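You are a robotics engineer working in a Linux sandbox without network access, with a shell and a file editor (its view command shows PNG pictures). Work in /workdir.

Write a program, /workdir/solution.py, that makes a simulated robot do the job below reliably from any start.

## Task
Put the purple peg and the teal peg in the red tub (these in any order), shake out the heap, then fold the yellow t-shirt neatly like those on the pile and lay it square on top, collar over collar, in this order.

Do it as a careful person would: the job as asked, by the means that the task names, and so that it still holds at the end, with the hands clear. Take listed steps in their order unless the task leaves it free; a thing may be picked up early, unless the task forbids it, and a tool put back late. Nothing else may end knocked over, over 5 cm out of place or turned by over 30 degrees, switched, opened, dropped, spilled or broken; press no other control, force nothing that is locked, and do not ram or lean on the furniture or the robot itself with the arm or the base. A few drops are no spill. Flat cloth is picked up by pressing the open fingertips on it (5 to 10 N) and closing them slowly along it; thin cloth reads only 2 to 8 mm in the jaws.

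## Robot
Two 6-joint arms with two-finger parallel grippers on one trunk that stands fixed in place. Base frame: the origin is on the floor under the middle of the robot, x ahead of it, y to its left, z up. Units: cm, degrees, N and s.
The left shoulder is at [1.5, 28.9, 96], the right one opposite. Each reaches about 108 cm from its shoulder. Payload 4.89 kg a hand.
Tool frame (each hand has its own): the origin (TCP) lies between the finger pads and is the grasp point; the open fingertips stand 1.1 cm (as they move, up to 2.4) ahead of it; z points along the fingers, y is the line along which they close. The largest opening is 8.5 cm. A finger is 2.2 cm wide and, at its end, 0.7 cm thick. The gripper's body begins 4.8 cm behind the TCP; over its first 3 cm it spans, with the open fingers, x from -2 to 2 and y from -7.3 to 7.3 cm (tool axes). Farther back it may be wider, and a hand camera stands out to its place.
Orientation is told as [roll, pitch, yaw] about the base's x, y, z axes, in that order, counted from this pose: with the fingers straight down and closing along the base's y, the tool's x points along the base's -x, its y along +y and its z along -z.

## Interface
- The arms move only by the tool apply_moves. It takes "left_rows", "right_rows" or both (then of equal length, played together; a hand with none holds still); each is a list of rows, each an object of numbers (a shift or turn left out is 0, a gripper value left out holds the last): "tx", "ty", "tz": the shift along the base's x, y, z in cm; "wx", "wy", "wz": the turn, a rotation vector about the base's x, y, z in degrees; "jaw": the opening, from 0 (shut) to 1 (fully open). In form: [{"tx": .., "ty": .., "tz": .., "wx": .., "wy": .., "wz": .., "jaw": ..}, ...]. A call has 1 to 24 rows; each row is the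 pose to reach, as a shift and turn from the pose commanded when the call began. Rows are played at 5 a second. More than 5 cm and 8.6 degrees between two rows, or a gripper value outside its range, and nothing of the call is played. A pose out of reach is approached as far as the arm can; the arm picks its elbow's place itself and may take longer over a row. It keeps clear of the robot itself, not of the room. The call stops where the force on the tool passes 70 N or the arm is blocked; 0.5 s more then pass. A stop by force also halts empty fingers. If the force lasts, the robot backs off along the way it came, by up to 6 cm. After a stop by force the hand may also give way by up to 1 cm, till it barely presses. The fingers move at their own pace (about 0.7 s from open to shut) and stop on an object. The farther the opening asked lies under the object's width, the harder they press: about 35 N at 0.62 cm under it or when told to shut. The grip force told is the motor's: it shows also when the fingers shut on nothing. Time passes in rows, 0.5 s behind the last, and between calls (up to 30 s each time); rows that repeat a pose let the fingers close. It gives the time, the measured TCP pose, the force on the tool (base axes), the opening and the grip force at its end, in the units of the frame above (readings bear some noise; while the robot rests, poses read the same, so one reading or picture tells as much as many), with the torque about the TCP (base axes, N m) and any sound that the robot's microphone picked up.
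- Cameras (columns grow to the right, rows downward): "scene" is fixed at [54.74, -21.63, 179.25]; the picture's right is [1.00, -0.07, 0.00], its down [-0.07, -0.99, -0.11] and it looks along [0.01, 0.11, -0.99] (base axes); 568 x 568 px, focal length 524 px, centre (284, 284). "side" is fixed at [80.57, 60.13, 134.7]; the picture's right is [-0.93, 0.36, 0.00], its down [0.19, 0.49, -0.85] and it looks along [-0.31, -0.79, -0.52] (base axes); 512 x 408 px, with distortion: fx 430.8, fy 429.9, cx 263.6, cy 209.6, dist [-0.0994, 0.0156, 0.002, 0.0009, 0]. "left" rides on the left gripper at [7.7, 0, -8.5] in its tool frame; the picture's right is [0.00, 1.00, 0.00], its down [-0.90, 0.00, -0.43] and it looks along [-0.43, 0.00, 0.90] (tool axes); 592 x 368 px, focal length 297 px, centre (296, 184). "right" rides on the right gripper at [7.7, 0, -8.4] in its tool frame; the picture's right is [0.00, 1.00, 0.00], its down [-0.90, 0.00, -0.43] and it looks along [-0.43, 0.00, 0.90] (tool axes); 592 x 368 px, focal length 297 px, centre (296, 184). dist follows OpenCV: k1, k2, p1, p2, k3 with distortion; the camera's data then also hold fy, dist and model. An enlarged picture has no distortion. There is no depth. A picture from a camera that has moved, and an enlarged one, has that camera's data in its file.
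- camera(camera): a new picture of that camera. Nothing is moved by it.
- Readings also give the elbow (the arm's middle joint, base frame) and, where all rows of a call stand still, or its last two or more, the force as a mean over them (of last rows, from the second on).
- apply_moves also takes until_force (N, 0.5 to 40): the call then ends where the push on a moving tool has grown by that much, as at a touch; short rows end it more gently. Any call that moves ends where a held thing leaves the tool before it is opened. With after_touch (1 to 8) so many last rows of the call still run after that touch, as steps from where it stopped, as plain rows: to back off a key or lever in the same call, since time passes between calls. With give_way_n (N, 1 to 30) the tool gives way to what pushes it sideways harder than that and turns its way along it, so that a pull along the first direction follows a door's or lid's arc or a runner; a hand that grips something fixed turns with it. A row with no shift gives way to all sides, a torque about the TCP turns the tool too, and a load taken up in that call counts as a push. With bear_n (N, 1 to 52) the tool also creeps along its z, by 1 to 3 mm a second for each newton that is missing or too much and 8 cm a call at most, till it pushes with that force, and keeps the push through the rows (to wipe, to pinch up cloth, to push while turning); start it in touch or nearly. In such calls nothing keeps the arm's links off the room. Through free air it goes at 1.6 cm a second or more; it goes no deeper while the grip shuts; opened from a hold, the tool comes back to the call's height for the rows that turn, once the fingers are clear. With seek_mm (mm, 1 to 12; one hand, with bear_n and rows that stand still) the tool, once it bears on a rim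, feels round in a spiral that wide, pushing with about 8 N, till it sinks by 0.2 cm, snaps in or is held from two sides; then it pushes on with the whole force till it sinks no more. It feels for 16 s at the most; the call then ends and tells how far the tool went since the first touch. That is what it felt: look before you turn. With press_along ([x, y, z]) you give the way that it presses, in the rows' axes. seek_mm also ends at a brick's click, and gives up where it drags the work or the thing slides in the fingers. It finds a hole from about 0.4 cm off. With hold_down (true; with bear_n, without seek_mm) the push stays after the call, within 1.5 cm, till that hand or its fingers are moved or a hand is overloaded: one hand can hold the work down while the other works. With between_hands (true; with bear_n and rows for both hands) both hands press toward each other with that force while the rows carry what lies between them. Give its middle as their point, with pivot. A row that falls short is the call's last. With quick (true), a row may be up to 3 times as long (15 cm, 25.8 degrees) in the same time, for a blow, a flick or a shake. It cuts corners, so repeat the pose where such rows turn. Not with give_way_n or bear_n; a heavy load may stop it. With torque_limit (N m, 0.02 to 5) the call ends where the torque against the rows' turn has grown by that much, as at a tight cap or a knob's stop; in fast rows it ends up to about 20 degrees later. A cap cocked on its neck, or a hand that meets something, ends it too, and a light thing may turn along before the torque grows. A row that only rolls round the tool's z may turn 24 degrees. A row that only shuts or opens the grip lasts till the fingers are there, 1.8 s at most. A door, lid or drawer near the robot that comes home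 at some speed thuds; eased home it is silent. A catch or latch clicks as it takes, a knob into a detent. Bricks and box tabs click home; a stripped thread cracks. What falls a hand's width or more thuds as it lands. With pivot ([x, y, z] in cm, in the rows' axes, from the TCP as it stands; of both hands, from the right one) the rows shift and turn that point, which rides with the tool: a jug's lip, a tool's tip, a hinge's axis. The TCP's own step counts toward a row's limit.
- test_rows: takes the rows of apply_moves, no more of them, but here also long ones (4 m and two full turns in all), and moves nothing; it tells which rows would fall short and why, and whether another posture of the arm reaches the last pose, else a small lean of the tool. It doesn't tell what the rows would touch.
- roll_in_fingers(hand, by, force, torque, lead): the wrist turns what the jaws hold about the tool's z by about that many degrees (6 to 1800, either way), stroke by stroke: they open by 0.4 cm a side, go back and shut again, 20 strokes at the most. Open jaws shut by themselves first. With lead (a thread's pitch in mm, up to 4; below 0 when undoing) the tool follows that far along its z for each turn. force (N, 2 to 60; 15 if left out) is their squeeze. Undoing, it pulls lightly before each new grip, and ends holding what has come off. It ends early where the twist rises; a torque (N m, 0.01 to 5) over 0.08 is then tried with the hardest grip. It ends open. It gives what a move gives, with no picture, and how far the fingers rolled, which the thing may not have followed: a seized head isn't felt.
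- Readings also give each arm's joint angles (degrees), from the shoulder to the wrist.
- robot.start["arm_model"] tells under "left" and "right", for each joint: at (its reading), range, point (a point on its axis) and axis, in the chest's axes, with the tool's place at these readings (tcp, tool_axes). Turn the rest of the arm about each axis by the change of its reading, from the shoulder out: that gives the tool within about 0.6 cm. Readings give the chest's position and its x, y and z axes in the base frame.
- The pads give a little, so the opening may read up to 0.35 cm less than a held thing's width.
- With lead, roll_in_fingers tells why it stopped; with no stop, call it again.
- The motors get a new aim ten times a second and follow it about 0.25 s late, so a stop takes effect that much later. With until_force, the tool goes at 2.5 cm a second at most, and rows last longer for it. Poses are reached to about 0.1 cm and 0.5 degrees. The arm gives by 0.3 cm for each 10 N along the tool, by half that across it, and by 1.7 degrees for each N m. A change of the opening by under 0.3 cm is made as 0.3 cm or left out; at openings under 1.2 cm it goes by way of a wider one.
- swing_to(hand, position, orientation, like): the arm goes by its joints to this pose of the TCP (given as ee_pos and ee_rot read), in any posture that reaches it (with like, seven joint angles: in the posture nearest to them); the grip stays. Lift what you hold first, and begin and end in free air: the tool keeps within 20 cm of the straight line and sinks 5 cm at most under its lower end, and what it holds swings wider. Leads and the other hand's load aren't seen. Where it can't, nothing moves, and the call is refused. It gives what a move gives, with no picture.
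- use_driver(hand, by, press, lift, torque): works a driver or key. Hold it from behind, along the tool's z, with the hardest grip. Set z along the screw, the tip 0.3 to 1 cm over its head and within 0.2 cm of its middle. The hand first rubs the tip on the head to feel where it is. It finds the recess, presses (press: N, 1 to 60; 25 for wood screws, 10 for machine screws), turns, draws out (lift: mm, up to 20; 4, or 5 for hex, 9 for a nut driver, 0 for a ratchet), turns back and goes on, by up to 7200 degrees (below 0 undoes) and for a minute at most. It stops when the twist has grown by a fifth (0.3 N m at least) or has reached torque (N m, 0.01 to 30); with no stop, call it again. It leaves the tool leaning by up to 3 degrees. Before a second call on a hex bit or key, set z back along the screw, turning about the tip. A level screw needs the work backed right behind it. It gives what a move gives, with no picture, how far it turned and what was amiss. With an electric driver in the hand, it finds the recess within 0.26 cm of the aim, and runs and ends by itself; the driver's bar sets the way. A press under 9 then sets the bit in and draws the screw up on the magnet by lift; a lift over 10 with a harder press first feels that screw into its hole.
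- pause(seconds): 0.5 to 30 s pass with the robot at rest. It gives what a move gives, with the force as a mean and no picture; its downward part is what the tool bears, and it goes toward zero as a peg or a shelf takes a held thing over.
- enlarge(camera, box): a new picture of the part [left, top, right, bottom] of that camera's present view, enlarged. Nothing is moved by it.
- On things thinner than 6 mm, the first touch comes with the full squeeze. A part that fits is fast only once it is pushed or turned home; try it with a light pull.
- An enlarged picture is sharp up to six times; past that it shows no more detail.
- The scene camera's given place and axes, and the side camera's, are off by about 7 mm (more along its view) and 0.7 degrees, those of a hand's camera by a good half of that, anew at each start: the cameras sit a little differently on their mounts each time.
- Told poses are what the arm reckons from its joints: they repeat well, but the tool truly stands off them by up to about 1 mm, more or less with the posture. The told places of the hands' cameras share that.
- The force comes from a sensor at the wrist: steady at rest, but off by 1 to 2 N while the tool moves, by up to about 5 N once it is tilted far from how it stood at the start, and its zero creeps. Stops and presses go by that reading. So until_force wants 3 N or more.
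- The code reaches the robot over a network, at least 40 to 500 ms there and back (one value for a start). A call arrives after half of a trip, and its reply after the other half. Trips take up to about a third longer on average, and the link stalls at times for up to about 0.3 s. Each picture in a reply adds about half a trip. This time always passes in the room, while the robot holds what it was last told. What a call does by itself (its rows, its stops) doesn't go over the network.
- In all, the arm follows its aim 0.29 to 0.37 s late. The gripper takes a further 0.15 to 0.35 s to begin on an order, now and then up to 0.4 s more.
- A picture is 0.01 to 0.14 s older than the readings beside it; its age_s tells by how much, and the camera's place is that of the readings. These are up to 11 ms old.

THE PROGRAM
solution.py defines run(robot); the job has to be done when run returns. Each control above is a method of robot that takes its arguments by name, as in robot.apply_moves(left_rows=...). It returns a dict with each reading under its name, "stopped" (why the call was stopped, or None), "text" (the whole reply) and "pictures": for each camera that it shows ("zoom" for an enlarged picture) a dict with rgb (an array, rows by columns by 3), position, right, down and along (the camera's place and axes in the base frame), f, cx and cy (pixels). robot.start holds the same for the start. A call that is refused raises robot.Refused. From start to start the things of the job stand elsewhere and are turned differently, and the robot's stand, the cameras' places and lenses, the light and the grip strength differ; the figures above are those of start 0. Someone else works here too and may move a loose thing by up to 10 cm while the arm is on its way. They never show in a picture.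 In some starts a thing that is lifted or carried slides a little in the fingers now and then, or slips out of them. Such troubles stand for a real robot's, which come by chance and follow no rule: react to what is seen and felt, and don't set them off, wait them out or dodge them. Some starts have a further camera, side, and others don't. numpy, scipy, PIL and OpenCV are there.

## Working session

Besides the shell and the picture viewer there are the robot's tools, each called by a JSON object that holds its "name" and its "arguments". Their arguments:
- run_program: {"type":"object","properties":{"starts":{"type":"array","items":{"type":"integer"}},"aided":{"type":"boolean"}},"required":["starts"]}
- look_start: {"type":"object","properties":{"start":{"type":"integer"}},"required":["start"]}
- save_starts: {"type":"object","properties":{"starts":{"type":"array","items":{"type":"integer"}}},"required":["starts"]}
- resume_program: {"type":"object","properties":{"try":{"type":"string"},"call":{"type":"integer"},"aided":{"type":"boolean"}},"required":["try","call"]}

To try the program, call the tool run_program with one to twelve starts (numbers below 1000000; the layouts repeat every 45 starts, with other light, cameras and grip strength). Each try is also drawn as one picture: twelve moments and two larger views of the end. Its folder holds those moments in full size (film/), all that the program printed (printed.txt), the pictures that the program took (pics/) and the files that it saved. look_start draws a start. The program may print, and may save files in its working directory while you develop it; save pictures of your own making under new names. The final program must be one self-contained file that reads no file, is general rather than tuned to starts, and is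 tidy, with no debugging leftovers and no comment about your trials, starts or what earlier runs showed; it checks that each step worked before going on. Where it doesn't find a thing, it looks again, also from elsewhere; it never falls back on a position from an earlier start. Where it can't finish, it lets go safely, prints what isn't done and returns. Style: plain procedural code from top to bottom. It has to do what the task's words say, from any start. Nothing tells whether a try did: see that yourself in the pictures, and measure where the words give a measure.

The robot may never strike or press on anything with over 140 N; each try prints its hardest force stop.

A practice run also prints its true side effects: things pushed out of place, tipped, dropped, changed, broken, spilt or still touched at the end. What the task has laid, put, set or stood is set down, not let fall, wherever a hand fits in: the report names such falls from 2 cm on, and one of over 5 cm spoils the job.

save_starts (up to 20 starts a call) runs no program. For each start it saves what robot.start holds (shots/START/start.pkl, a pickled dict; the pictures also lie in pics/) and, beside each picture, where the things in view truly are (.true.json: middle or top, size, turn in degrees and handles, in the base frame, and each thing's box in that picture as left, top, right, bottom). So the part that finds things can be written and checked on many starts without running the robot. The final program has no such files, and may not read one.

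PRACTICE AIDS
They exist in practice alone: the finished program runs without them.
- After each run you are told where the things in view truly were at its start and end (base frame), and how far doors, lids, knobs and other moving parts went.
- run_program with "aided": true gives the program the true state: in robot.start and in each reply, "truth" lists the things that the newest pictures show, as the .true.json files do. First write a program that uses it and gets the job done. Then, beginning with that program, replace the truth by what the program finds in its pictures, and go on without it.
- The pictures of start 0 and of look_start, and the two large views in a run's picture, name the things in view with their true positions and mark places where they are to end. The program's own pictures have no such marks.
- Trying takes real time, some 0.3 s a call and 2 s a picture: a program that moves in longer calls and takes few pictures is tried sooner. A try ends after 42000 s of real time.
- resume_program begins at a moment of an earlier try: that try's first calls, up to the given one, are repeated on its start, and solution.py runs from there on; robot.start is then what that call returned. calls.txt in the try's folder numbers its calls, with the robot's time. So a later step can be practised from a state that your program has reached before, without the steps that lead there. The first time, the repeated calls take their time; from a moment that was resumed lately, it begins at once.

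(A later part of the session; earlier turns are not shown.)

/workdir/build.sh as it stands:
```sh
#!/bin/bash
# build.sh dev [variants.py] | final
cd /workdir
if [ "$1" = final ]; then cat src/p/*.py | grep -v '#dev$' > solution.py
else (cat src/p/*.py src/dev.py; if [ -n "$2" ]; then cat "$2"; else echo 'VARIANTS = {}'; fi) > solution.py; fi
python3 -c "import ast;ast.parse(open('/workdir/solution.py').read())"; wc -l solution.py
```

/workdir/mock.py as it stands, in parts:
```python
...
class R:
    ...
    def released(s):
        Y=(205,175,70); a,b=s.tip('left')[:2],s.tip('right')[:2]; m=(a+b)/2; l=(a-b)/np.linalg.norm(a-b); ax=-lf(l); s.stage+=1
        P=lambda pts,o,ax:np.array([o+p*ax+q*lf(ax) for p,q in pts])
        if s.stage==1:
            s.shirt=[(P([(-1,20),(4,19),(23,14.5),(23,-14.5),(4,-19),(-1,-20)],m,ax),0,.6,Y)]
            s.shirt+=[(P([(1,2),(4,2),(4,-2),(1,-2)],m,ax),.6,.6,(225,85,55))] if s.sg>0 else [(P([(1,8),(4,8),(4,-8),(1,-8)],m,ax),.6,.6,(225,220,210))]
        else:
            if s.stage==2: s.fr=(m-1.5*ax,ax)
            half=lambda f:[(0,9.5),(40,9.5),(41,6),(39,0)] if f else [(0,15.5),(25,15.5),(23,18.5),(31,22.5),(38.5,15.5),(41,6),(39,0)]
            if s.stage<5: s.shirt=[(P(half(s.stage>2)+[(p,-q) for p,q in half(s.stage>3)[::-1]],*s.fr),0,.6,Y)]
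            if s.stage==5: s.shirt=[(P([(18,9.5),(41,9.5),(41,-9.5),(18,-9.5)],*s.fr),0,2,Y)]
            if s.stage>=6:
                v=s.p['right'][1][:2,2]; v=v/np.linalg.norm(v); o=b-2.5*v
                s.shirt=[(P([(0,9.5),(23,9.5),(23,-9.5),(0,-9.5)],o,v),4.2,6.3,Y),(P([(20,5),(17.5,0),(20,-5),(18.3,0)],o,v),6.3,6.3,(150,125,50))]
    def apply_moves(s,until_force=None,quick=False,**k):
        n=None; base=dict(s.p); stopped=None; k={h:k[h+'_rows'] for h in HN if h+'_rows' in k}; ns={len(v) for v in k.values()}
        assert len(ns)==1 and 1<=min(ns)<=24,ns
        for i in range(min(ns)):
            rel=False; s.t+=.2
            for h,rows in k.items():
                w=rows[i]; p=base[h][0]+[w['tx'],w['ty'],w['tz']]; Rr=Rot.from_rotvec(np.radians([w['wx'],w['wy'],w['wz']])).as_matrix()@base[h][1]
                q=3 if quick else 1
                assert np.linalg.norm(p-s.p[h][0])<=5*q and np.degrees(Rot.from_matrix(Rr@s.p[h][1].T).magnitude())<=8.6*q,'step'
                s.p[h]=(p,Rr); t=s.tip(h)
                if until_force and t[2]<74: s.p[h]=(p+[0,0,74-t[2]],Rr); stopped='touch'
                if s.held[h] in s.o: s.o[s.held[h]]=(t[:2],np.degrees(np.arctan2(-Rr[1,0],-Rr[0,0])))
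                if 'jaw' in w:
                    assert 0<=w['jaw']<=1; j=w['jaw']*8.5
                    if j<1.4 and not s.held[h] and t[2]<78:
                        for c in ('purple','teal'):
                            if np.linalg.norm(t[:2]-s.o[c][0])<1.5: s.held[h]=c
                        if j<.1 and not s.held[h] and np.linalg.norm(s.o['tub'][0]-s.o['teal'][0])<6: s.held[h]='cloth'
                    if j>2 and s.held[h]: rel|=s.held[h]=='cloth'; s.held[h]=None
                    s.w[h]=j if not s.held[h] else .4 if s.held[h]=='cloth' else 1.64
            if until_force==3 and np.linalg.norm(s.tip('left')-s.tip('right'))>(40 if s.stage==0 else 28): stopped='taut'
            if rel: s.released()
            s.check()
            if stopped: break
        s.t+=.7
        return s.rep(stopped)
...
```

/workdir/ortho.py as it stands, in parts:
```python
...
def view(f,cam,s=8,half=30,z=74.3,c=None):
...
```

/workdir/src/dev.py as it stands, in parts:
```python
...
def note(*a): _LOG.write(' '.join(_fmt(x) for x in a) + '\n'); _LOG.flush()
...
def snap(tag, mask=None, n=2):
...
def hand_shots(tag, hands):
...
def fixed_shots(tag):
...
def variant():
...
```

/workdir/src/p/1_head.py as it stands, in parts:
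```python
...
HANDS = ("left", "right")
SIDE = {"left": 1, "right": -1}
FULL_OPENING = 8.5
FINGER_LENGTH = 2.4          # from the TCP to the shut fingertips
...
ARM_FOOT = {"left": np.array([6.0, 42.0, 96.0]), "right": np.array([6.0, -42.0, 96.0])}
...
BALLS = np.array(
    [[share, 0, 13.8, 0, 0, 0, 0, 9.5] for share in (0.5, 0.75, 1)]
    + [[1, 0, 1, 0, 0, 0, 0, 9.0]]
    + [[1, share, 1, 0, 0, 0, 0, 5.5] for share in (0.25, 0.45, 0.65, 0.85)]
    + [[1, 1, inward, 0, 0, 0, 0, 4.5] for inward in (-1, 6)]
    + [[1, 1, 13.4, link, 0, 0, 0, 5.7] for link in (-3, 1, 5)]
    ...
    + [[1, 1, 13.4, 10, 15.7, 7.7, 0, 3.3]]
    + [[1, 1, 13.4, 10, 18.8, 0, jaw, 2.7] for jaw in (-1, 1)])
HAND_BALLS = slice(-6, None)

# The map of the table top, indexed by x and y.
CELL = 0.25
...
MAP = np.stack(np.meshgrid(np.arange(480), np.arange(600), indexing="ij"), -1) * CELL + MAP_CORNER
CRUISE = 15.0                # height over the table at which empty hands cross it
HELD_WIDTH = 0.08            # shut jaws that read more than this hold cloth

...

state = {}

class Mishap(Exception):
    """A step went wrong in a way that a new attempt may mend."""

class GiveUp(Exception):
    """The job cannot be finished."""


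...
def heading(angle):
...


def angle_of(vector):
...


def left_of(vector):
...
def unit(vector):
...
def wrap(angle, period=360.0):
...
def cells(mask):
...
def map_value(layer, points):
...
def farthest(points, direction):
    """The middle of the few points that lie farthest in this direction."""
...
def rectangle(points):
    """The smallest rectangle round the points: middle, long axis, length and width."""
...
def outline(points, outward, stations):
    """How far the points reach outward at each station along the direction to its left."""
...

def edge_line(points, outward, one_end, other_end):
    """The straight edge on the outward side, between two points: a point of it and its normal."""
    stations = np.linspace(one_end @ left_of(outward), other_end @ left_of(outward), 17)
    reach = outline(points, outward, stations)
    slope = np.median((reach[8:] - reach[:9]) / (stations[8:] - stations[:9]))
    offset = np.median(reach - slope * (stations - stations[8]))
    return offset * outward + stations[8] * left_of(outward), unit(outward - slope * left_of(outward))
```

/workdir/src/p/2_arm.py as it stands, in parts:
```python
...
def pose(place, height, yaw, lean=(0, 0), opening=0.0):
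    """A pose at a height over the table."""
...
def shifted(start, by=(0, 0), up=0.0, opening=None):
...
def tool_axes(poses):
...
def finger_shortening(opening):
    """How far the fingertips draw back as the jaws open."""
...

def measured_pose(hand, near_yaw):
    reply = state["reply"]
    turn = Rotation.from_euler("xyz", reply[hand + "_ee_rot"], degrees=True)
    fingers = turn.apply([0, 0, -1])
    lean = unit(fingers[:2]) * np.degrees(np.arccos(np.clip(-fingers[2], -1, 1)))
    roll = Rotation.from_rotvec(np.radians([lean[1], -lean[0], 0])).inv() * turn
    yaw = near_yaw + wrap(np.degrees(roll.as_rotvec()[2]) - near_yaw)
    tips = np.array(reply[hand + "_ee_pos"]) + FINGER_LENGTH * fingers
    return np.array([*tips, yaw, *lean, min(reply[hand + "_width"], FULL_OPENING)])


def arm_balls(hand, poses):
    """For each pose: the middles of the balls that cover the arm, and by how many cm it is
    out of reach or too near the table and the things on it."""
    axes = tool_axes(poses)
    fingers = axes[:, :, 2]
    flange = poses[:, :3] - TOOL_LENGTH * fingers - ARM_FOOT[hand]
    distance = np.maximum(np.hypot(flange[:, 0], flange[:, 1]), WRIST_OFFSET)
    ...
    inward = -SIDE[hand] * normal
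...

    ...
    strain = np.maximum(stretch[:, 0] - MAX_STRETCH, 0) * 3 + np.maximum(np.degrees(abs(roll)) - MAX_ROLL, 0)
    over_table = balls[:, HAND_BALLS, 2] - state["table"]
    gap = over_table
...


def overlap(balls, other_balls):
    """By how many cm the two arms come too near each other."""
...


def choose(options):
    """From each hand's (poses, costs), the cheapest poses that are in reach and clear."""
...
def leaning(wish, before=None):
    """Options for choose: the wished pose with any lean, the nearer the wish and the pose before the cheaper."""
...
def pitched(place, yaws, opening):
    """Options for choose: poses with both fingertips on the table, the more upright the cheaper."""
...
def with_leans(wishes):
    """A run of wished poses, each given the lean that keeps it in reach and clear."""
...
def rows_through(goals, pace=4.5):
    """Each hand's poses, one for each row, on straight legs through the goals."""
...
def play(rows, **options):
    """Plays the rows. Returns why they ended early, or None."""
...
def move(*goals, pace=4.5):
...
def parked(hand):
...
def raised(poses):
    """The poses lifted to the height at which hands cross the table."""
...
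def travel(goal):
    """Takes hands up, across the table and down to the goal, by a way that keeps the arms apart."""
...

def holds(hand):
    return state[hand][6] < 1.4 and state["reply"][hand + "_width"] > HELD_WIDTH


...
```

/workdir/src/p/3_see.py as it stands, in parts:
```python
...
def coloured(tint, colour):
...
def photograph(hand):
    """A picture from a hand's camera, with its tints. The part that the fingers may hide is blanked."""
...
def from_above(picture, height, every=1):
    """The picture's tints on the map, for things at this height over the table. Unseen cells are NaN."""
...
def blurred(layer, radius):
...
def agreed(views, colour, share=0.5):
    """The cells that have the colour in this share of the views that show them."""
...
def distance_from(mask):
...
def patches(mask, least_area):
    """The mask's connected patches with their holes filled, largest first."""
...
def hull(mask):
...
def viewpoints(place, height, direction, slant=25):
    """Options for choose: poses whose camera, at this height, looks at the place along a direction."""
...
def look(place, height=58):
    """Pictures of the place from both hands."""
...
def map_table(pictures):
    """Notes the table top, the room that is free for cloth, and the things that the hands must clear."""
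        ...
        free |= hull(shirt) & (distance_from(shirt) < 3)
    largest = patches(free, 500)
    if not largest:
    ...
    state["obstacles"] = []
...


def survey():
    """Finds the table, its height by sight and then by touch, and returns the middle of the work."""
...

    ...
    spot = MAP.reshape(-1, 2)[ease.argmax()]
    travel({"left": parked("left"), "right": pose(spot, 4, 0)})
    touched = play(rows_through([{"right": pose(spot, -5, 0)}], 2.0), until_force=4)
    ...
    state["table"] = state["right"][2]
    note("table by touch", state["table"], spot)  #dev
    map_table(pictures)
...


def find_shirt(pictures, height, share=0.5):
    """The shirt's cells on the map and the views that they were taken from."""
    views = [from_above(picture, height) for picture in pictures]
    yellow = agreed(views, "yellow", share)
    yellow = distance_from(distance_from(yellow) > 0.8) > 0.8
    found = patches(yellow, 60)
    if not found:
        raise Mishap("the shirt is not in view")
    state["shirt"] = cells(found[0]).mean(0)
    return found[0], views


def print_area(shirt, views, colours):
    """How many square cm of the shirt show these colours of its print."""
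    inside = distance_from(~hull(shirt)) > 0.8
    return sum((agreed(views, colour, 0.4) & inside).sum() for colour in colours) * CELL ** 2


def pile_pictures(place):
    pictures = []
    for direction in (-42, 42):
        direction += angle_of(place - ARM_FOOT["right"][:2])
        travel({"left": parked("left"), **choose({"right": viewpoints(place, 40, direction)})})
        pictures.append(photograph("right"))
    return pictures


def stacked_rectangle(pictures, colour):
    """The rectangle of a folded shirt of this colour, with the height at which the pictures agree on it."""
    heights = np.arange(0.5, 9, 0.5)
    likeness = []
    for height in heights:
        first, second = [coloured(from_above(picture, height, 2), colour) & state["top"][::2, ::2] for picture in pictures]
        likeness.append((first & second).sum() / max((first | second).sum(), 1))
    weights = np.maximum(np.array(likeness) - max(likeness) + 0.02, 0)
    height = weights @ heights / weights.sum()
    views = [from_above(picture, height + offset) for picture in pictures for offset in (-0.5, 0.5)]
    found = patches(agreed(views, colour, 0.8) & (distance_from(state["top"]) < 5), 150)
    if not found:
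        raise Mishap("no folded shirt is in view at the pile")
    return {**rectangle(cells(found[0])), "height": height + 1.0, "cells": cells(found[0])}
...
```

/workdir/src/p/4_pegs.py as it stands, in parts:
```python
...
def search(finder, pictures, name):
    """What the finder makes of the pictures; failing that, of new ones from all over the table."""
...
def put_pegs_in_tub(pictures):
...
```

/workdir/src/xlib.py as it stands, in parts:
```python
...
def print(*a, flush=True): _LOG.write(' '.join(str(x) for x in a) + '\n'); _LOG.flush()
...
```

```bash
cd /workdir; cp -r src/p /tmp/p_008; python3 - <<'E'
import re
def sub(f,a,b,c=1):
    s=open(f).read(); assert s.count(a)>=1,(f,a); open(f,'w').write(s.replace(a,b) if c==0 else s.replace(a,b,c))
def cut(f,a,b,new):
    s=open(f).read(); i=s.index(a); j=s.index(b,i) if b else len(s); open(f,'w').write(s[:i]+new+s[j:])
H='src/p/1_head.py'; A='src/p/2_arm.py'; S='src/p/3_see.py'
sub(H,"""    + [[1, 1, 13.4, 10, 18.8, 0, jaw, 2.7] for jaw in (-1, 1)])
HAND_BALLS = slice(-6, None)""","""    + [[1, 1, 13.4, 10, 18.8, 0, jaw, 2.7] for jaw in (-1, 1)]
    + [[1, 1, 13.4, 10, 24.4, 0, jaw, 1.0] for jaw in (-0.75, 0.75)])
LOW_BALLS = slice(6, None)   # those that can come near the table""")
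cut(H,"HELD_WIDTH =","state = {}",'''HELD_WIDTH = 0.08            # shut jaws that read more than this hold something
THICKEST_CLOTH = 1.9         # and cloth reads less than this

HEAP_OPENING = 5.5
EDGE_OPENING = 4.2
EDGE_INSET = 0.6             # how far inside a cloth's edge the jaws are centred
EDGE_BITE = EDGE_INSET + EDGE_OPENING / 2
EDGE_FOLLOW = 0.7
SLEEVE_DROP = 28.0           # how far the shirt hangs down from its sleeves
HEM_DROP = 39.5              # and from its hem
SWING_REACH = 36.0           # how far past the hem's place the hands swing
FOLD_SLACK = 0.5
FOLD_ARCH = 0.8
FOLD_LEAN = 12.0
SIZE_MARGIN = 0.5            # a folded shirt measures this much more than its outline shows
BUNDLE_OPENING = 6.0
BUNDLE_BITE = 3.0            # how much of the folded shirt stands between the pads
BUNDLE_DOWN = 3.0
BUNDLE_SHUT = 2.3
BUNDLE_PITCH = 30.0          # the fingers slant along the fold, so that they reach farther
STACK_BEND = 45.0
STACK_BULGE = 1.0
ROUNDS = 1

''')
sub(H,'''class GiveUp(''','''class Missed(Mishap):
    """A pinch failed and left the shirt much as it lay."""


class GiveUp(''')
cut(H,"def edge_line",None,'''def edge_line(points, outward, one_end, other_end):
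    """The straight edge on the outward side, between two points: a point of it and its normal."""
    stations = np.linspace(one_end @ left_of(outward), other_end @ left_of(outward), 33)
    reach = outline(points, outward, stations)
    along = stations - stations[16]
    slope = np.median((reach[16:] - reach[:17]) / (along[16:] - along[:17]))
    offset = np.median(reach - slope * along)
    on_line = abs(reach - offset - slope * along) < 0.5
    if on_line.sum() > 12:
        slope, offset = np.polyfit(along[on_line], reach[on_line], 1)
    return offset * outward + stations[16] * left_of(outward), unit(outward - slope * left_of(outward))


''')
cut(A,"def measured_pose","def arm_balls",'''def turned_pose(tips, turn, near_yaw, opening):
    """The pose of a hand that is turned so from pointing straight down."""
    fingers = turn.apply([0, 0, -1])
    lean = unit(fingers[:2]) * np.degrees(np.arccos(np.clip(-fingers[2], -1, 1)))
    roll = Rotation.from_rotvec(np.radians([lean[1], -lean[0], 0])).inv() * turn
    return np.array([*tips, near_yaw + wrap(np.degrees(roll.as_rotvec()[2]) - near_yaw), *lean, opening])


def measured_pose(hand, near_yaw):
    reply = state["reply"]
    turn = Rotation.from_euler("xyz", reply[hand + "_ee_rot"], degrees=True)
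    tips = reply[hand + "_ee_pos"] + turn.apply([0, 0, -FINGER_LENGTH])
    return turned_pose(tips, turn, near_yaw, min(reply[hand + "_width"], FULL_OPENING))


''')
cut(A,"    over_table = balls","def overlap",'''    low = balls[:, LOW_BALLS]
    gap = np.full(low.shape[:2], 99.0)
    for height, distances in state["obstacles"]:
        above = np.maximum(low[..., 2] - state["table"] - height, 0)
        gap = np.minimum(gap, np.hypot(np.maximum(map_value(distances, low), 0), above))
    return balls, strain + np.maximum(BALLS[LOW_BALLS, 7] + 0.6 - gap, 0).max(1)


''')
cut(A,"def holds",None,'''def feel(above, depth):
    """Lowers the shut right hand from a pose until it touches. Returns the height of what it touched."""
    travel({"left": parked("left"), "right": above})
    if not play(rows_through([{"right": shifted(above, up=-depth)}], 2.0), until_force=4):
        raise GiveUp("nothing was felt where a top was seen")
    touched = state["right"][2] - 0.7 * np.sin(np.radians(np.hypot(*above[4:6])))
    move({"right": above})
    return touched


def holds(hand):
    return state[hand][6] < 1.4 and state["reply"][hand + "_width"] > HELD_WIDTH


def hold_cloth(hands):
    return all(holds(hand) and state["reply"][hand + "_width"] < THICKEST_CLOTH for hand in hands)


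def check_grip(hands):
    if not hold_cloth(hands):
        raise Mishap("the cloth slipped out of the fingers")


''')
cut(S,"    largest = patches(free","def survey",'''    for tub in patches(agreed([from_above(picture, 2.8) for picture in pictures], "red", 0.3), 40):
        free &= ~tub
    largest = patches(free, 500)
    if not largest:
        raise Mishap("the table is not in view")
    state["top"] = hull(largest[0])
    state["room"] = distance_from(~free) - distance_from(free)
    seen = np.any([np.isfinite(view[..., 0]) for view in views], 0)
    things = ~free & seen & (distance_from(~state["top"]) > 1.5)
    low = distance_from(agreed(views, "red", 0.3)) < 2.5
    middling = distance_from(agreed(views, "blue", 0.3)) < 6
    state["obstacles"] = [(0.0, distance_from(state["top"]))]
    for height, part in ((3.2, things & low), (4.5, things & middling), (9.0, things & ~low & ~middling)):
        found = patches(part, 40)
        if found:
            state["obstacles"].append((height, distance_from(np.any(found, 0)) - (1.5 if height > 5 else 0)))


''')
cut(S,'    travel({"left": parked("left"), "right": pose(spot, 4, 0)})','    note("table by touch"','''    state["table"] = feel(pose(spot, 4, 0), 9)
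''')
cut(S,"def find_shirt",None,'''def find_shirt(pictures, height, share=0.5):
    """The shirt's cells on the map and the views that they were taken from."""
    views = [from_above(picture, height) for picture in pictures]
    yellow = agreed(views, "yellow", share)
    yellow = distance_from(distance_from(yellow) > 0.8) > 0.8
    found = patches(yellow, 60)
    if not found:
        raise Mishap("the shirt is not in view")
    state["shirt"] = cells(found[0]).mean(0)
    return found[0], views


def with_print(shirt, views):
    """The shirt's cells with those of its print, which may lie along its edge."""
    painted = (agreed(views, "white", 0.6) | agreed(views, "teal", 0.6)) & (distance_from(~state["top"]) > 1)
    both = shirt | (painted & (distance_from(shirt) < 6))
    return patches(distance_from(distance_from(both) > 1.5) > 1.5, 60)[0]


def print_area(shirt, views, colours):
    """How many square cm of the shirt show these colours of its print."""
    inside = distance_from(~hull(shirt)) > 0.8
    return sum((agreed(views, colour, 0.4) & inside).sum() for colour in colours) * CELL ** 2


def measure_shirt(shirt, axis):
    """The frame of a shirt, spread or folded, whose collar lies along about this axis: the middle of its
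    lower edge, its axis, the body's width and length, and how far it reaches out to either side."""
    points = cells(shirt)
    low, high = np.percentile(points @ axis, (1, 99))
    high = min(low + 19, high - 3.5)
    edges = [edge_line(points, side * left_of(axis), (low + 2.5) * axis, high * axis) for side in (1, -1)]
    left = unit(edges[0][1] - edges[1][1])
    axis = -left_of(left)
    middle = (edges[0][0] + edges[1][0]) / 2
    width = (edges[0][0] - edges[1][0]) @ left
    origin = middle - np.median(outline(points - middle, -axis, np.linspace(-0.4, 0.4, 9) * width)) * axis
    length = np.sort(outline(points - origin, axis, np.arange(-8, 9, 2)))[-3]
    return {"origin": origin, "axis": axis, "width": width, "length": length, "middle": origin + length / 2 * axis,
            "sides": [((points - origin) @ (side * left)).max() for side in (1, -1)], "area": len(points) * CELL ** 2}


def find_pile(pictures):
    for picture in pictures:
        found = patches(coloured(from_above(picture, 3), "blue") & (distance_from(state["top"]) < 3), 60)
        if found:
            return {"middle": cells(found[0]).mean(0), "height": 4.0}
    return None


def pile_pictures():
    """Pictures of the pile from two sides."""
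    place, pictures = state["pile"]["middle"], []
    for direction in (-42, 42):
        direction += angle_of(place - ARM_FOOT["right"][:2])
        travel({"left": parked("left"), **choose({"right": viewpoints(place, 40, direction)})})
        pictures.append(photograph("right"))
    return pictures


def collar_end(pictures, folded, height):
    """The direction, along the rectangle of a folded shirt, of the end at which its collar shows."""
    brightness = np.nanmean([from_above(picture, height)[..., 2] for picture in pictures] + [MAP[..., 0] * 0], 0)
    detail = abs(blurred(brightness, 0.25) - blurred(brightness, 0.8))
    along = (MAP - folded["middle"]) @ folded["axis"]
    central = abs((MAP - folded["middle"]) @ left_of(folded["axis"])) < 5.5
    ahead, behind = [detail[central & (abs(end * along - folded["length"] / 2 + 4.7) < 2.3)].mean() for end in (1, -1)]
    note("collar detail", round(ahead, 4), round(behind, 4))  #dev
    return folded["axis"] * (1 if ahead > behind else -1)


def measure_pile(pictures, height):
    """The frame of the pile's top shirt."""
    views = [from_above(picture, height - 1.0) for picture in pictures]
    found = patches(agreed(views, "blue", 0.6) & (distance_from(state["top"]) < 5), 150)
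    if not found:
        raise Mishap("the pile is not in view")
    axis = collar_end(pictures, rectangle(cells(found[0])), height - 0.5)
    return {**measure_shirt(found[0], axis), "height": height}


def locate_pile():
    """Looks at the pile until it is found where it was expected. Returns the last pictures."""
    for _ in range(3):
        pictures = pile_pictures()
        before, state["pile"] = state["pile"], measure_pile(pictures, state["pile"]["height"])
        note("pile", state["pile"]); snap("pile")  #dev
        if np.linalg.norm(state["pile"]["middle"] - before["middle"]) < 5:
            break
    return pictures


def study_pile(pictures):
    """Finds the pile, feels its height and measures its top shirt."""
    state["pile"] = search(find_pile, pictures, "pile")
    pictures = locate_pile()
    spot = state["pile"]["middle"] - 3 * unit(state["pile"]["middle"] - ARM_FOOT["right"][:2])
    height = feel(choose({"right": leaning(pose(spot, 11, 90))})["right"], 10) - state["table"]
    state["pile"] = measure_pile(pictures, height)
    note("pile felt", state["pile"])  #dev


''')
E
cat > src/p/5_cloth.py <<'E'
# ---------------------------------------------------------------- pinching cloth

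def close_fingers(down, shut):
    """Presses each hand's open fingertips on the cloth and shuts them slowly on the way to a second pose."""
    travel({hand: shifted(down[hand], up=2.4) for hand in down})
    if play(rows_through([down], 0.9)) or any(state["reply"][hand + "_contact_force"][2] > 28 for hand in down):
        raise Missed("the fingers came down on something")
    rows = {}
    for hand in down:
        steps = np.linspace(down[hand], shifted(shut[hand], opening=1.4), int(down[hand][6]) + 1)[1:]
        rows[hand] = np.vstack([steps, shifted(shut[hand], opening=0.0)])
    if play(rows) or not hold_cloth(down):
        raise Missed("the fingers caught no cloth")
    hand_shots("pinch", down)  #dev


def pinch(places, across, opening, turn, follows, height=0.0):
    """Pinches cloth at each hand's place, closing along a direction. Each hand shifts by its follow as it
    shuts, and it is turned so that it can turn on by turn afterwards."""
    square = wrap(angle_of(across) - 90, 180)
    yaws = [yaw + twist for yaw in (square, square - 180, square + 180) if abs(yaw) < 125 and abs(yaw + turn) < 140
            for twist in (0, -10, 10, -20, 20)]
    poses = choose({hand: pitched(place, yaws or [square], opening) for hand, place in places.items()})
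    down = {hand: shifted(poses[hand], up=height) for hand in poses}
    for hand in down:
        down[hand][:3] += finger_shortening(opening) * tool_axes(down[hand][None])[0, :, 2]
    close_fingers(down, {hand: shifted(poses[hand], follows[hand], height) for hand in poses})


def pinch_edge(grips, across, turn=0.0):
    """Pinches the shirt's edge at each hand's grip. The outer finger sweeps the edge toward the inner one."""
    inward = {hand: across * np.sign((state["shirt"] - grips[hand]) @ across) for hand in grips}
    pinch({hand: grips[hand] + EDGE_INSET * inward[hand] for hand in grips}, across, EDGE_OPENING, turn,
          {hand: EDGE_FOLLOW * EDGE_OPENING / 2 * inward[hand] for hand in grips})


def release(aways, opening=3.5):
    """Opens the jaws and draws each hand off the cloth in its direction."""
    move({hand: shifted(state[hand], opening=opening) for hand in aways})
    move(*with_leans([{hand: shifted(state[hand], share * aways[hand], up) for hand in aways}
                      for share, up in ((1, 0.3), (1.3, 5))]), pace=2.5)


def let_go():
    """Lowers whatever the hands hold to the table, opens them and lifts them clear."""
    holding = [hand for hand in HANDS if holds(hand)]
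    if any(state[hand][2] > state["table"] + 9 for hand in holding):
        for hand in HANDS:
            if hand not in holding:
                play(rows_through([{hand: shifted(state[hand], up=3)}, {hand: parked(hand)}]))
        room = np.minimum(state["room"], 16) - 0.15 * np.linalg.norm(MAP - [70, -5], axis=-1)
        state["shirt"] = MAP.reshape(-1, 2)[room.argmax()]
        across = state["shirt"] - np.mean([state[hand][:2] for hand in holding], 0)
        over = {hand: shifted(state[hand], across) for hand in holding}
        low = {hand: pose(over[hand][:2], 2.0, over[hand][3], opening=over[hand][6]) for hand in holding}
        play(rows_through(with_leans([over, low]), 3.0))
    shut = [hand for hand in HANDS if state[hand][6] < 1.4]
    if shut:
        play(rows_through([{hand: shifted(state[hand], opening=4.0) for hand in shut}]))
    play(rows_through([raised({hand: state[hand] for hand in HANDS})]))


def persist(step, *arguments):
    """Runs a step that begins with a look at the shirt, and runs it again after a missed pinch."""
    for _ in range(2):
        try:
            return step(*arguments)
        except Missed as missed:
            note("MISSED", missed)  #dev
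            let_go()
    return step(*arguments)


def see_shirt(height, share=0.5):
    return find_shirt(look(state["shirt"]), height, share)


# ---------------------------------------------------------------- shaking out

def find_site(footprint, reached, angles, wish):
    """The place and direction on the table at which a footprint has room and the hands reach their
    points. All are given as (ahead, to the left); reached lists (hand, point, radius)."""
    origins = MAP[::4, ::4].reshape(-1, 2)
    origins = origins[np.linalg.norm(origins - wish, axis=1) < 30]
    best = (np.inf, None, None)
    for angle in angles:
        frame = np.array([heading(angle), left_of(heading(angle))])
        room = map_value(state["room"], origins[:, None] + footprint @ frame).min(1)
        cost = np.maximum(2.0 - room, 0) ** 2 + 0.04 * np.linalg.norm(origins - wish, axis=1) + abs(angle - angles[0]) / 10
        for hand, point, radius in reached:
            cost += np.maximum(np.linalg.norm(origins + point @ frame - ARM_FOOT[hand][:2], axis=1) - radius, 0) ** 2 / 30
        if cost.min() < best[0]:
            best = (cost.min(), origins[cost.argmin()], frame[0])
    note("site", best[0], best[1], angle_of(best[2]))  #dev
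    return best[1:]


def covering(profile):
    """Points all over a symmetric shape, given as (ahead, half width) pairs."""
    stations, halves = np.transpose(profile)
    return np.array([(ahead, share * np.interp(ahead, stations, halves))
                     for ahead in np.union1d(stations, np.arange(stations[0], stations[-1], 3))
                     for share in np.linspace(-1, 1, 11)])


def pair(middle, axis, span, height, yaws, lean=0.0):
    """Poses for two hands that hold an edge square to the axis."""
    return {hand: pose(middle + SIDE[hand] * span / 2 * left_of(axis), height, yaws[hand], lean * axis) for hand in HANDS}


def hand_span():
    return np.linalg.norm(state["left"][:2] - state["right"][:2])


def hand_turn(places, axis):
    """By how much the line between the hands must turn to lie square to the axis."""
    return wrap(angle_of(left_of(axis)) - angle_of(places["left"][:2] - places["right"][:2]))


def draw_taut(goal):
    """Moves the hands toward a goal until the cloth between them pulls."""
    check_grip(HANDS)
    play(rows_through([goal], 0.5), until_force=3)
    check_grip(HANDS)


def hang_and_shake(middle, axis, drop, loose, widest):
    """Lifts the pinched shirt clear of the table, draws it taut between the hands and shakes it.
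    Returns the hands' yaws."""
    start, span = (state["left"][:2] + state["right"][:2]) / 2, hand_span()
    turn = hand_turn(state, axis)
    loose = max(loose, span - 1)
    widest = max(widest, loose + 3)
    wishes = []
    for share, rise in ((0, 0.25), (0.15, 0.55), (0.4, 0.8), (0.7, 1)):
        wishes.append(pair(start + share * (middle - start), heading(angle_of(axis) - (1 - share) * turn),
                           span + share * (loose - span), rise * (drop + 3),
                           {hand: state[hand][3] + share * turn for hand in HANDS}))
    yaws = {hand: state[hand][3] + turn for hand in HANDS}
    *goals, highest = with_leans(wishes + [pair(middle, axis, widest, drop + 14, yaws)])
    taut = {hand: shifted(highest[hand], up=-11) for hand in HANDS}
    move(*goals, {hand: shifted(taut[hand], -SIDE[hand] * (widest - loose) / 2 * left_of(axis)) for hand in HANDS})
    draw_taut(taut)
    rises = [11, 11, 0, 0, 11, 11, 0, 0, 0, 0]
    if play({hand: np.array([shifted(state[hand], up=rise) for rise in rises]) for hand in HANDS}, quick=True):
        raise Mishap("the shake was cut short")
    check_grip(HANDS)
    fixed_shots("hang")  #dev
    return yaws


def shake_by_ends():
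    """Takes the heap by its two ends, shakes it and lays it down sideways. Returns the direction of the free edge."""
    shirt = see_shirt(0.5, 0.85)[0]
    snap("heap", shirt)  #dev
    points = cells(shirt)
    angle = max(range(-135, 45, 3), key=lambda each: np.ptp(points @ heading(each)))
    places = {}
    for hand in HANDS:
        end = farthest(points, -SIDE[hand] * heading(angle))
        places[hand] = points[np.linalg.norm(points - end, axis=1) < 5].mean(0)
    start = SLEEVE_DROP - 3
    origin, axis = find_site(covering([(3, 10), (10, 15), (start - 8, 17), (start + 1, 17.5)]),
                             [("right", (start, -21), 98), ("right", (0, -20), 96), ("left", (0, 20), 78)],
                             [90, 86, 82, 94], points.mean(0) - [2, 19])
    note("ends", places)  #dev
    pinch(places, left_of(heading(angle)), HEAP_OPENING, hand_turn(places, axis), dict.fromkeys(HANDS, (0, 0)), 0.2)
    yaws = hang_and_shake(origin + start * axis, axis, SLEEVE_DROP, 35, 44)
    move(*with_leans([pair(origin + ahead * axis, axis, hand_span() - slack, height, yaws)
                      for ahead, height, slack in ((start - 5, SLEEVE_DROP - 8, 0.5), (10, 10.5, 1), (0, 2.0, 2))]), pace=3.5)
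    release(dict.fromkeys(HANDS, -0.5 * axis), 5.0)
    state["shirt"] = origin + 12 * axis
    return axis


def shake_by_hem(outward):
    """Takes the shirt by the corners of the hem that lies outward, shakes it and swings it out face down,
    with the hem toward the robot. Returns the direction of the collar."""
    shirt, views = see_shirt(0.5)
    snap("lay1", shirt)  #dev
    note("print", *[print_area(shirt, views, (colour,)) for colour in ("red", "teal", "blue", "white")])  #dev
    face_up = print_area(shirt, views, ("teal", "white")) > 1.5 * print_area(shirt, views, ("red",)) + 3
    corners = [farthest(cells(shirt), heading(angle_of(outward) + turn)) for turn in (38, -38)]
    along = unit(corners[0] - corners[1])
    grips = dict(zip(HANDS if face_up else HANDS[::-1], (corners[0] - 1.5 * along, corners[1] + 1.5 * along)))
    hem, axis = find_site(covering([(-3.5, 9), (-0.5, 16), (19, 15.5), (24, 19), (31, 23), (40, 10)]),
                          [(hand, (ahead, aside * SIDE[hand]), 94) for hand in HANDS
                           for ahead, aside in ((SWING_REACH, 14), (31, 22))],
                          [0, -4, 4, -8, 8, -12, 12, -16, 16], state["shirt"] - [20, -7])
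    note("hem", corners, face_up)  #dev
    pinch_edge(grips, left_of(along), hand_turn(grips, axis))
    yaws = hang_and_shake(hem + (SWING_REACH - 26) * axis, axis, HEM_DROP, 24, 32)

    far, landed = with_leans([pair(hem + SWING_REACH * axis, axis, hand_span(), HEM_DROP + 5.5, yaws, 15),
                              pair(hem + EDGE_BITE * axis, axis, hand_span() - 1, 1.3, yaws, 20)])
    move({hand: shifted(far[hand], -26 * axis, -3) for hand in HANDS})
    rows = {}
    for hand in HANDS:
        throw = [shifted(far[hand], back * axis, up) for back, up in ((-18, -2), (-8, -1), (0, 0), (-1, -7), (-4, -14))]
        rows[hand] = np.vstack([throw, np.linspace(throw[-1], landed[hand], 10)[1:]])
    note("swing", far, landed, [arm_balls(hand, rows[hand])[1].max() for hand in HANDS])  #dev
    if play(rows, quick=True):
        raise Mishap("the swing was cut short")
    check_grip(HANDS)
    release(dict.fromkeys(HANDS, -1.5 * axis))
    state["shirt"] = hem + 20 * axis
    return axis


def see_spread_shirt(axis):
    """The cells and the frame of the shirt, which has to lie flat and face down."""
    shirt, views = see_shirt(0.5)
    frame = measure_shirt(shirt, axis)
    note("frame", frame); snap("lay2", shirt)  #dev
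    if print_area(shirt, views, ("red", "teal", "white")) > 15:
        raise Mishap("the shirt lies face up")
    if frame["width"] < 0.66 * frame["length"] or frame["length"] < 1.15 * frame["width"]:
        raise Mishap("the shirt does not lie flat")
    return shirt, frame


def sleeve_end(shirt, frame, outward, slant):
    """The point of the shirt's upper half that lies farthest outward, or by the slant toward the collar."""
    points = cells(shirt)
    return farthest(points[(points - frame["middle"]) @ frame["axis"] > 0], unit(outward + slant * frame["axis"]))


def spread_sleeves(axis):
    """Draws the sleeves apart, which pulls the tucks out of the shoulders."""
    shirt, frame = see_spread_shirt(axis)
    axis, left = frame["axis"], left_of(frame["axis"])
    grips = {hand: sleeve_end(shirt, frame, SIDE[hand] * left, SLEEVE_SLANT) for hand in HANDS}
    note("sleeves", grips)  #dev
    pinch_edge(grips, left)
    middle = frame["origin"] + SLEEVE_LEVEL * frame["length"] * axis
    yaws = {hand: state[hand][3] for hand in HANDS}
    loose, taut = with_leans([pair(middle, axis, span, SLEEVE_LIFT, yaws) for span in (hand_span(), 1.15 * frame["length"])])
    move(loose, pace=2.0)
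    draw_taut(taut)
    hand_shots("taut", HANDS)  #dev
    move({hand: shifted(state[hand], -0.5 * SIDE[hand] * left, 1.3 - SLEEVE_LIFT) for hand in HANDS})
    release({hand: 1.5 * SIDE[hand] * left for hand in HANDS}, 3.0)
    return axis


# ---------------------------------------------------------------- folding

def fold_over(grips, line, outward, rests):
    """Pinches an edge at each hand's grip and carries it in an arch across a line, to rest at a height."""
    pinch_edge(grips, outward)
    wishes = []
    for angle in (35, 70, 105, 145, 180):
        wish, share = {}, angle / 180
        for hand, grip in grips.items():
            radius = max((grip - line) @ outward - EDGE_BITE, 1.0)
            beyond = (state[hand][:2] - line) @ outward
            aside = radius * heading(angle)[0] + (beyond - radius) * max(1 - 2 * share, 0) + FOLD_SLACK * share
            wish[hand] = pose(state[hand][:2] + (aside - beyond) * outward,
                              FOLD_ARCH * radius * heading(angle)[1] + rests[hand] * min(1.6 * share + 0.3, 1),
                              state[hand][3], FOLD_LEAN * share * outward)
        wishes.append(wish)
    move(*with_leans(wishes), pace=3.0)
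    check_grip(grips)
    hand_shots("fold", grips)  #dev
    release(dict.fromkeys(grips, -3.0 * outward), 3.0)


def fold_side(shirt, frame, far_hand, line, outward, layers):
    """Folds what lies beyond a line in across it: the sleeve by the far hand and the hem's corner by the
    other. Returns the shirt's cells afterwards."""
    near_hand = HANDS[1 - HANDS.index(far_hand)]
    for _ in range(4):
        points = cells(shirt)
        ahead = (points - frame["origin"]) @ frame["axis"]
        grips = {near_hand: farthest(points[abs(ahead - 2.4) < 0.6], outward),
                 far_hand: sleeve_end(shirt, frame, outward, 0.3) - 0.5 * frame["axis"]}
        grips = {hand: grip for hand, grip in grips.items() if (grip - line) @ outward > 2.2}
        note("side", far_hand, grips, line, outward)  #dev
        if not grips:
            return shirt
        try:
            fold_over(grips, line, outward, {near_hand: 1.6, far_hand: 1.3 + 0.5 * layers})
        except Missed as missed:
            note("MISSED", missed)  #dev
            let_go()
        shirt = see_shirt(0.7)[0]
        snap("side", shirt)  #dev
    raise Mishap("a side of the shirt would not fold in")


def fold_sides(axis):
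    """Folds both sides in, to the width of the pile."""
    shirt, frame = see_spread_shirt(axis)
    width = state["pile"]["width"] + SIZE_MARGIN
    axis, left = frame["axis"], left_of(frame["axis"])
    shirt = fold_side(shirt, frame, "left", frame["origin"] + width / 2 * left, left, 1)
    edge, left = edge_line(cells(shirt), left, frame["origin"] + 3 * axis, frame["origin"] + (frame["length"] - 5) * axis)
    note("first edge", (edge - frame["origin"]) @ left_of(axis), angle_of(left), width)  #dev
    return fold_side(shirt, frame, "right", edge - width * left, -left, 2)


def fold_hem_up(shirt, axis):
    """Folds the hem up toward the collar, to the length of the pile."""
    for _ in range(3):
        strip = measure_shirt(shirt, axis)
        note("strip", strip)  #dev
        axis, grips = strip["axis"], {}
        for hand in HANDS:
            aside = SIDE[hand] * (strip["width"] / 2 - 2.8)
            back = outline(cells(shirt) - strip["origin"], -axis, [-aside])[0]
            grips[hand] = strip["origin"] + aside * left_of(axis) - back * axis
        line = strip["origin"] + (strip["length"] - state["pile"]["length"] - SIZE_MARGIN) * axis
        try:
            fold_over(grips, line, -axis, dict.fromkeys(HANDS, 2.8))
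            state["shirt"] = line + 11 * axis
            return axis
        except Missed as missed:
            note("MISSED", missed)  #dev
            let_go()
            shirt = see_shirt(0.7)[0]
    raise Mishap("the hem would not fold up")


# ---------------------------------------------------------------- stacking

def fold_grip(place, height, facing, bend, opening=0.0):
    """The right hand's pose astride a fold that lies square to the facing direction. The fingers slant
    along the fold, and they bend about it toward that direction."""
    turn = Rotation.from_euler("ZYX", [facing, -bend, BUNDLE_PITCH], degrees=True) * Rotation.from_euler("z", 90, degrees=True)
    slant = np.sin(np.radians(BUNDLE_PITCH))
    tips = [*(place + 1.1 * slant * left_of(heading(facing))), state["table"] + height + 1.1 * slant]
    return turned_pose(tips, turn, facing + 90, opening)


def lift_folded(axis):
    """Pinches the middle of the last fold and lifts the shirt until it hangs. Returns its frame as it lay."""
    shirt = with_print(*find_shirt(look(state["shirt"], 50), 1.2))
    folded = measure_shirt(shirt, axis)
    note("bundle", folded); snap("bundle", shirt)  #dev
    edge, axis, facing = folded["origin"], folded["axis"], angle_of(folded["axis"])
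    travel({"left": parked("left")})
    close_fingers({"right": fold_grip(edge + BUNDLE_DOWN * axis, 0.15, facing, 10, BUNDLE_OPENING)},
                  {"right": fold_grip(edge + BUNDLE_SHUT * axis, 0.3, facing, 10)})
    move(*[{"right": fold_grip(edge + ahead * axis, height, facing, bend)}
           for ahead, height, bend in ((3.5, 8, 10), (7, 18, 5), (10, state["pile"]["height"] + folded["length"] + 3, 0))], pace=3.0)
    check_grip(["right"])
    hand_shots("lifted", ["right"]); fixed_shots("lifted")  #dev
    return folded


def over_pile(ahead, height, facing):
    """The pose this far past the pile's near edge and over its top, or as far as the arm reaches."""
    pile = state["pile"]
    tries = np.array([(short, bend) for short in range(12) for bend in np.arange(STACK_BEND, 76, 5)])
    poses = np.array([fold_grip(pile["origin"] + (ahead - short) * pile["axis"], pile["height"] + height, facing, -bend)
                      for short, bend in tries])
    return choose({"right": (poses, tries @ [0.5, 0.05])})


def lay_on_pile(folded):
    """Turns the hanging shirt round so that its front will be on top, and lays it on the pile, collar first."""
    pile = state["pile"]
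    start, facing = angle_of(folded["axis"]), wrap(angle_of(pile["axis"]) - 90) - 90
    free = folded["length"] - BUNDLE_BITE
    near = BUNDLE_BITE + (pile["length"] - folded["length"]) / 2
    goals = [over_pile(near + share * (free - 3), 1.9 + share * (free - 3) + rise, facing)
             for share, rise in ((1, 6), (1, 0), (0.66, STACK_BULGE), (0.33, STACK_BULGE), (0, 0))]
    note("stack goals", [((goal["right"][:2] - pile["origin"]) @ pile["axis"]).round(1) for goal in goals], goals[0], goals[-1])  #dev
    here, there = state["right"], pile["middle"] - 8 * unit(pile["middle"] - ARM_FOOT["right"][:2])
    move(*[{"right": fold_grip(here[:2] + share * (there - here[:2]), pile["height"] + free + 6,
                               start + share * (facing - start), 0)} for share in (0.25, 0.5, 0.75)], goals[0], pace=3.0)
    check_grip(["right"])
    hand_shots("over", ["right"]); fixed_shots("over")  #dev
    move(*goals[1:], pace=2.0)
    hand_shots("down", ["right"]); fixed_shots("down")  #dev
    move({"right": shifted(state["right"], up=0.3, opening=3.0)})
    move({"right": shifted(state["right"], -6 * pile["axis"])}, {"right": shifted(state["right"], -8 * pile["axis"], 8)}, pace=2.0)


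def stack_shirt(axis):
    middle = state["shirt"]
    locate_pile()
    state["shirt"] = middle
    lay_on_pile(persist(lift_folded, axis))
    pile = state["pile"]
    shirt = with_print(*find_shirt(pile_pictures(), pile["height"] + 1.2))
    laid = measure_shirt(shirt, pile["axis"])
    note("laid", laid, "off", (laid["middle"] - pile["middle"]) @ np.column_stack([pile["axis"], left_of(pile["axis"])])); snap("laid", shirt)  #dev


def run(robot):
    state.clear()
    state.update(robot=robot, reply=robot.start, obstacles=[])
    variant()  #dev
    state.update({hand: measured_pose(hand, 0) for hand in HANDS})
    left_to_do = ["put the pegs in the tub", "shake out the heap", "fold the t-shirt", "lay it on the pile"]
    try:
        pictures = survey()
        snap("survey")  #dev
        put_pegs_in_tub(pictures)
        left_to_do.pop(0)
        study_pile(pictures)
        find_shirt(pictures, 2.0)
        map_table(pictures + look(state["shirt"] - [8, 0]))
        outward = persist(shake_by_ends)
        axis = persist(shake_by_hem, outward)
        axis = persist(spread_sleeves, axis)
        left_to_do.pop(0)
        axis = fold_hem_up(fold_sides(axis), axis)
        left_to_do.pop(0)
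        stack_shirt(axis)
        left_to_do.pop(0)
    except (Mishap, GiveUp, robot.Refused) as trouble:
        note("TROUBLE", trouble); fixed_shots("trouble")  #dev
        let_go()
        print("Not done: %s (%s)." % (", ".join(left_to_do), trouble))
E
sed -i 's/^ROUNDS = 1/SLEEVE_SLANT = -0.15\nSLEEVE_LEVEL = 0.77\nSLEEVE_LIFT = 2.5\nROUNDS = 1/' src/p/1_head.py
grep -h "pinch<shake_by_ends n3" runs/008_start*/log.txt | cut -c1-200 | grep -o "F\[[^]]*\]" | tr '\n' ' '
python3 - <<'E'
s=open('/workdir/mock.py').read()
s=s.replace("""            if s.stage<5: s.shirt=[(P(half(s.stage>2)+[(p,-q) for p,q in half(s.stage>3)[::-1]],*s.fr),0,.6,Y)]
            if s.stage==5:""","""            if s.stage<6: s.shirt=[(P(half(s.stage>3)+[(p,-q) for p,q in half(s.stage>4)[::-1]],*s.fr),0,.6,Y)]
            if s.stage==6:""").replace("if s.stage>=6:","if s.stage>=7:").replace("s.fr=(m-1.5*ax,ax)","s.fr=(m-2.7*ax,ax)")
s=s.replace("v=s.p['right'][1][:2,2]; v=v/np.linalg.norm(v); o=b-2.5*v","v=s.p['right'][1][:2,1]; v=v/np.linalg.norm(v); v=v*np.sign(v@[1,1]); o=b-3*v")
s=s.replace("if until_force and t[2]<74: s.p[h]=(p+[0,0,74-t[2]],Rr); stopped='touch'","fl=78.2 if np.linalg.norm(t[:2]-s.o['pile'][0])<9 else 74\n                if until_force and t[2]<fl: s.p[h]=(p+[0,0,fl-t[2]],Rr); stopped='touch'")
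s=s.replace("(40 if s.stage==0 else 28)","(28 if s.stage==1 else 41)")
s=s.replace("and np.linalg.norm(s.o['tub'][0]-s.o['teal'][0])<6:","and np.linalg.norm(s.o['tub'][0]-s.o['teal'][0])<6 and t[2]<76:")
open('/workdir/mock.py','w').write(s)
E
./build.sh dev; (python3 mock.py 0 1 2 3 4 5 6 7 8 9 > /tmp/a.txt 2>&1 & python3 mock.py 10 11 12 13 14 15 16 17 18 19 > /tmp/b.txt 2>&1; wait); cat /tmp/a.txt /tmp/b.txt | cut -c1-400
```

```text
F[0.1 0.3 4.9] F[-0.1 -0.3  2.1] F[0.  1.1 3.8] F[ 0.1 -0.2  5.4] F[0.7 0.4 2.7] F[ 1.  -1.1  2.5] F[-0.8  0.4  2.6] F[ 0.3 -0.2  2.7] F[0.5 0.7 3.6] F[-1.1  0.2  3.4] F[0.7 0.3 1.9] F[-0.6 -0.1  5.7] F[0.7 0.1 1.5] F[-0.6 -0.5  5.3] F[0.5 0.8 4.6] F[-0.2  0.   1.2] F[-0.1 -0.3  0.8] F[-0.8 -0.3  7. ] F[-0.5  0.5  6.6] F[-0.1 -0.3  2.9] F[ 0.1 -0.3  2.2] F[-1.  -0.2  5.7] F[0.8 0.2 1.6] F[ 0.1 -0.4  5.7] 1227 solution.py
start 0 sim 238 cpu 5.4 stage 7 {('put_pegs_in_tub', 0): [0.0, 0.0, 1.6], ('put_peg_in_tub', 0): [0.0, 0.0, 1.6], ('shake_by_hem', 1): [0.0, 2.0, 0.0], ('lift_folded', 6): [0.0, 0.0, 2.5]}
start 1 sim 224 cpu 4.7 stage 7 {('put_pegs_in_tub', 0): [0.0, 0.0, 1.6], ('put_peg_in_tub', 0): [0.0, 0.0, 1.6], ('lift_folded', 6): [0.0, 0.0, 4.0]}
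start 2 sim 222 cpu 4.7 stage 7 {('put_pegs_in_tub', 0): [0.0, 0.0, 1.6], ('put_peg_in_tub', 0): [0.0, 0.0, 1.6], ('shake_by_hem', 1): [0.0, 1.7, 0.9], ('lift_folded', 6): [0.0, 0.0, 10.4], ('lay_on_pile', 6): [0.0, 0.0, 6.2]}
start 3 sim 232 cpu 5.1 stage 7 {('put_pegs_in_tub', 0): [0.0, 0.0, 1.6], ('put_peg_in_tub', 0): [0.0, 0.0, 1.6], ('shake_by_hem', 1): [0.0, 1.3, 0.4], ('lift_folded', 6): [0.0, 0.0, 8.8], ('lay_on_pile', 6): [0.0, 0.0, 4.9]}
start 4 sim 235 cpu 5.2 stage 7 {('put_pegs_in_tub', 0): [0.0, 0.0, 1.6], ('put_peg_in_tub', 0): [0.0, 0.0, 1.6], ('shake_by_hem', 1): [0.0, 2.6, 0.0]}
start 5 sim 232 cpu 4.6 stage 7 {('put_pegs_in_tub', 0): [0.0, 0.0, 1.6], ('put_peg_in_tub', 0): [0.0, 0.0, 1.6], ('pinch', 2): [0.0, 1.3, 0.0], ('lift_folded', 6): [0.0, 0.0, 11.6], ('lay_on_pile', 6): [0.0, 0.0, 7.2]}
start 6 sim 232 cpu 3.9 stage 7 {('put_pegs_in_tub', 0): [0.0, 0.0, 1.6], ('put_peg_in_tub', 0): [0.0, 0.0, 1.6], ('pinch', 1): [0.0, 1.8, 0.0], ('lift_folded', 6): [0.0, 0.0, 12.7], ('lay_on_pile', 6): [0.0, 0.0, 8.1]}
start 7 sim 228 cpu 4.1 stage 7 {('put_pegs_in_tub', 0): [0.0, 0.0, 1.6], ('put_peg_in_tub', 0): [0.0, 0.0, 1.6]}
start 8 sim 237 cpu 4.1 stage 7 {('put_pegs_in_tub', 0): [0.0, 0.0, 1.6], ('put_peg_in_tub', 0): [0.0, 0.0, 1.6]}
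start 9 sim 229 cpu 3.7 stage 7 {('put_pegs_in_tub', 0): [0.0, 0.0, 1.6], ('put_peg_in_tub', 0): [0.0, 0.0, 1.6], ('travel', 3): [0.0, 0.0, 1.2], ('pinch', 3): [0.0, 0.0, 1.2]}
start 10 sim 234 cpu 5.1 stage 7 {('put_pegs_in_tub', 0): [0.0, 0.0, 1.6], ('put_peg_in_tub', 0): [0.0, 0.0, 1.6], ('shake_by_ends', 0): [0.0, 0.0, 0.9], ('release', 1): [0.1, 0.0, 1.3], ('shake_by_hem', 1): [0.0, 0.0, 1.0], ('pinch', 3): [0.0, 0.9, 0.0], ('lift_folded', 6): [0.0, 0.0, 25.2], ('lay_on_pile', 6): [0.0, 0.0, 20.1]}
start 11 sim 232 cpu 4.8 stage 7 {('put_pegs_in_tub', 0): [0.0, 0.0, 1.6], ('put_peg_in_tub', 0): [0.0, 0.0, 1.6], ('shake_by_hem', 1): [0.0, 1.1, 0.0], ('lift_folded', 6): [0.0, 0.0, 20.1], ('lay_on_pile', 6): [0.0, 0.0, 15.9]}
start 12 sim 234 cpu 4.8 stage 7 {('put_pegs_in_tub', 0): [0.0, 0.0, 1.6], ('put_peg_in_tub', 0): [0.0, 0.0, 1.6], ('lift_folded', 6): [0.0, 0.0, 3.8]}
start 13 sim 224 cpu 4.8 stage 7 {('put_pegs_in_tub', 0): [0.0, 0.0, 1.6], ('put_peg_in_tub', 0): [0.0, 0.0, 1.6], ('lift_folded', 6): [0.0, 0.0, 3.6]}
start 14 sim 232 cpu 5.1 stage 7 {('put_pegs_in_tub', 0): [0.0, 0.0, 1.6], ('put_peg_in_tub', 0): [0.0, 0.0, 1.6]}
start 15 sim 228 cpu 4.5 stage 7 {('survey', 0): [0.0, 0.0, 2.4], ('put_pegs_in_tub', 0): [0.0, 0.0, 1.6], ('put_peg_in_tub', 0): [0.0, 0.0, 1.6], ('shake_by_hem', 1): [0.0, 1.2, 0.0], ('travel', 3): [0.0, 0.0, 1.5], ('pinch', 3): [0.0, 0.0, 1.5]}
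start 16 sim 227 cpu 3.8 stage 7 {('put_pegs_in_tub', 0): [0.0, 0.0, 1.6], ('put_peg_in_tub', 0): [0.0, 0.0, 1.6], ('shake_by_hem', 1): [0.0, 1.1, 0.0], ('travel', 3): [0.0, 0.0, 1.6], ('pinch', 3): [0.0, 0.0, 1.6], ('lift_folded', 6): [0.0, 0.0, 5.4]}
start 17 sim 229 cpu 3.9 stage 7 {('put_pegs_in_tub', 0): [0.0, 0.0, 1.6], ('put_peg_in_tub', 0): [0.0, 0.0, 1.6], ('shake_by_hem', 1): [0.0, 1.6, 0.0]}
start 18 sim 224 cpu 3.7 stage 7 {('put_pegs_in_tub', 0): [0.0, 0.0, 1.6], ('put_peg_in_tub', 0): [0.0, 0.0, 1.6]}
start 19 sim 231 cpu 3.8 stage 7 {('put_pegs_in_tub', 0): [0.0, 0.0, 1.6], ('put_peg_in_tub', 0): [0.0, 0.0, 1.6], ('shake_by_hem', 1): [0.0, 2.1, 0.0]}
```

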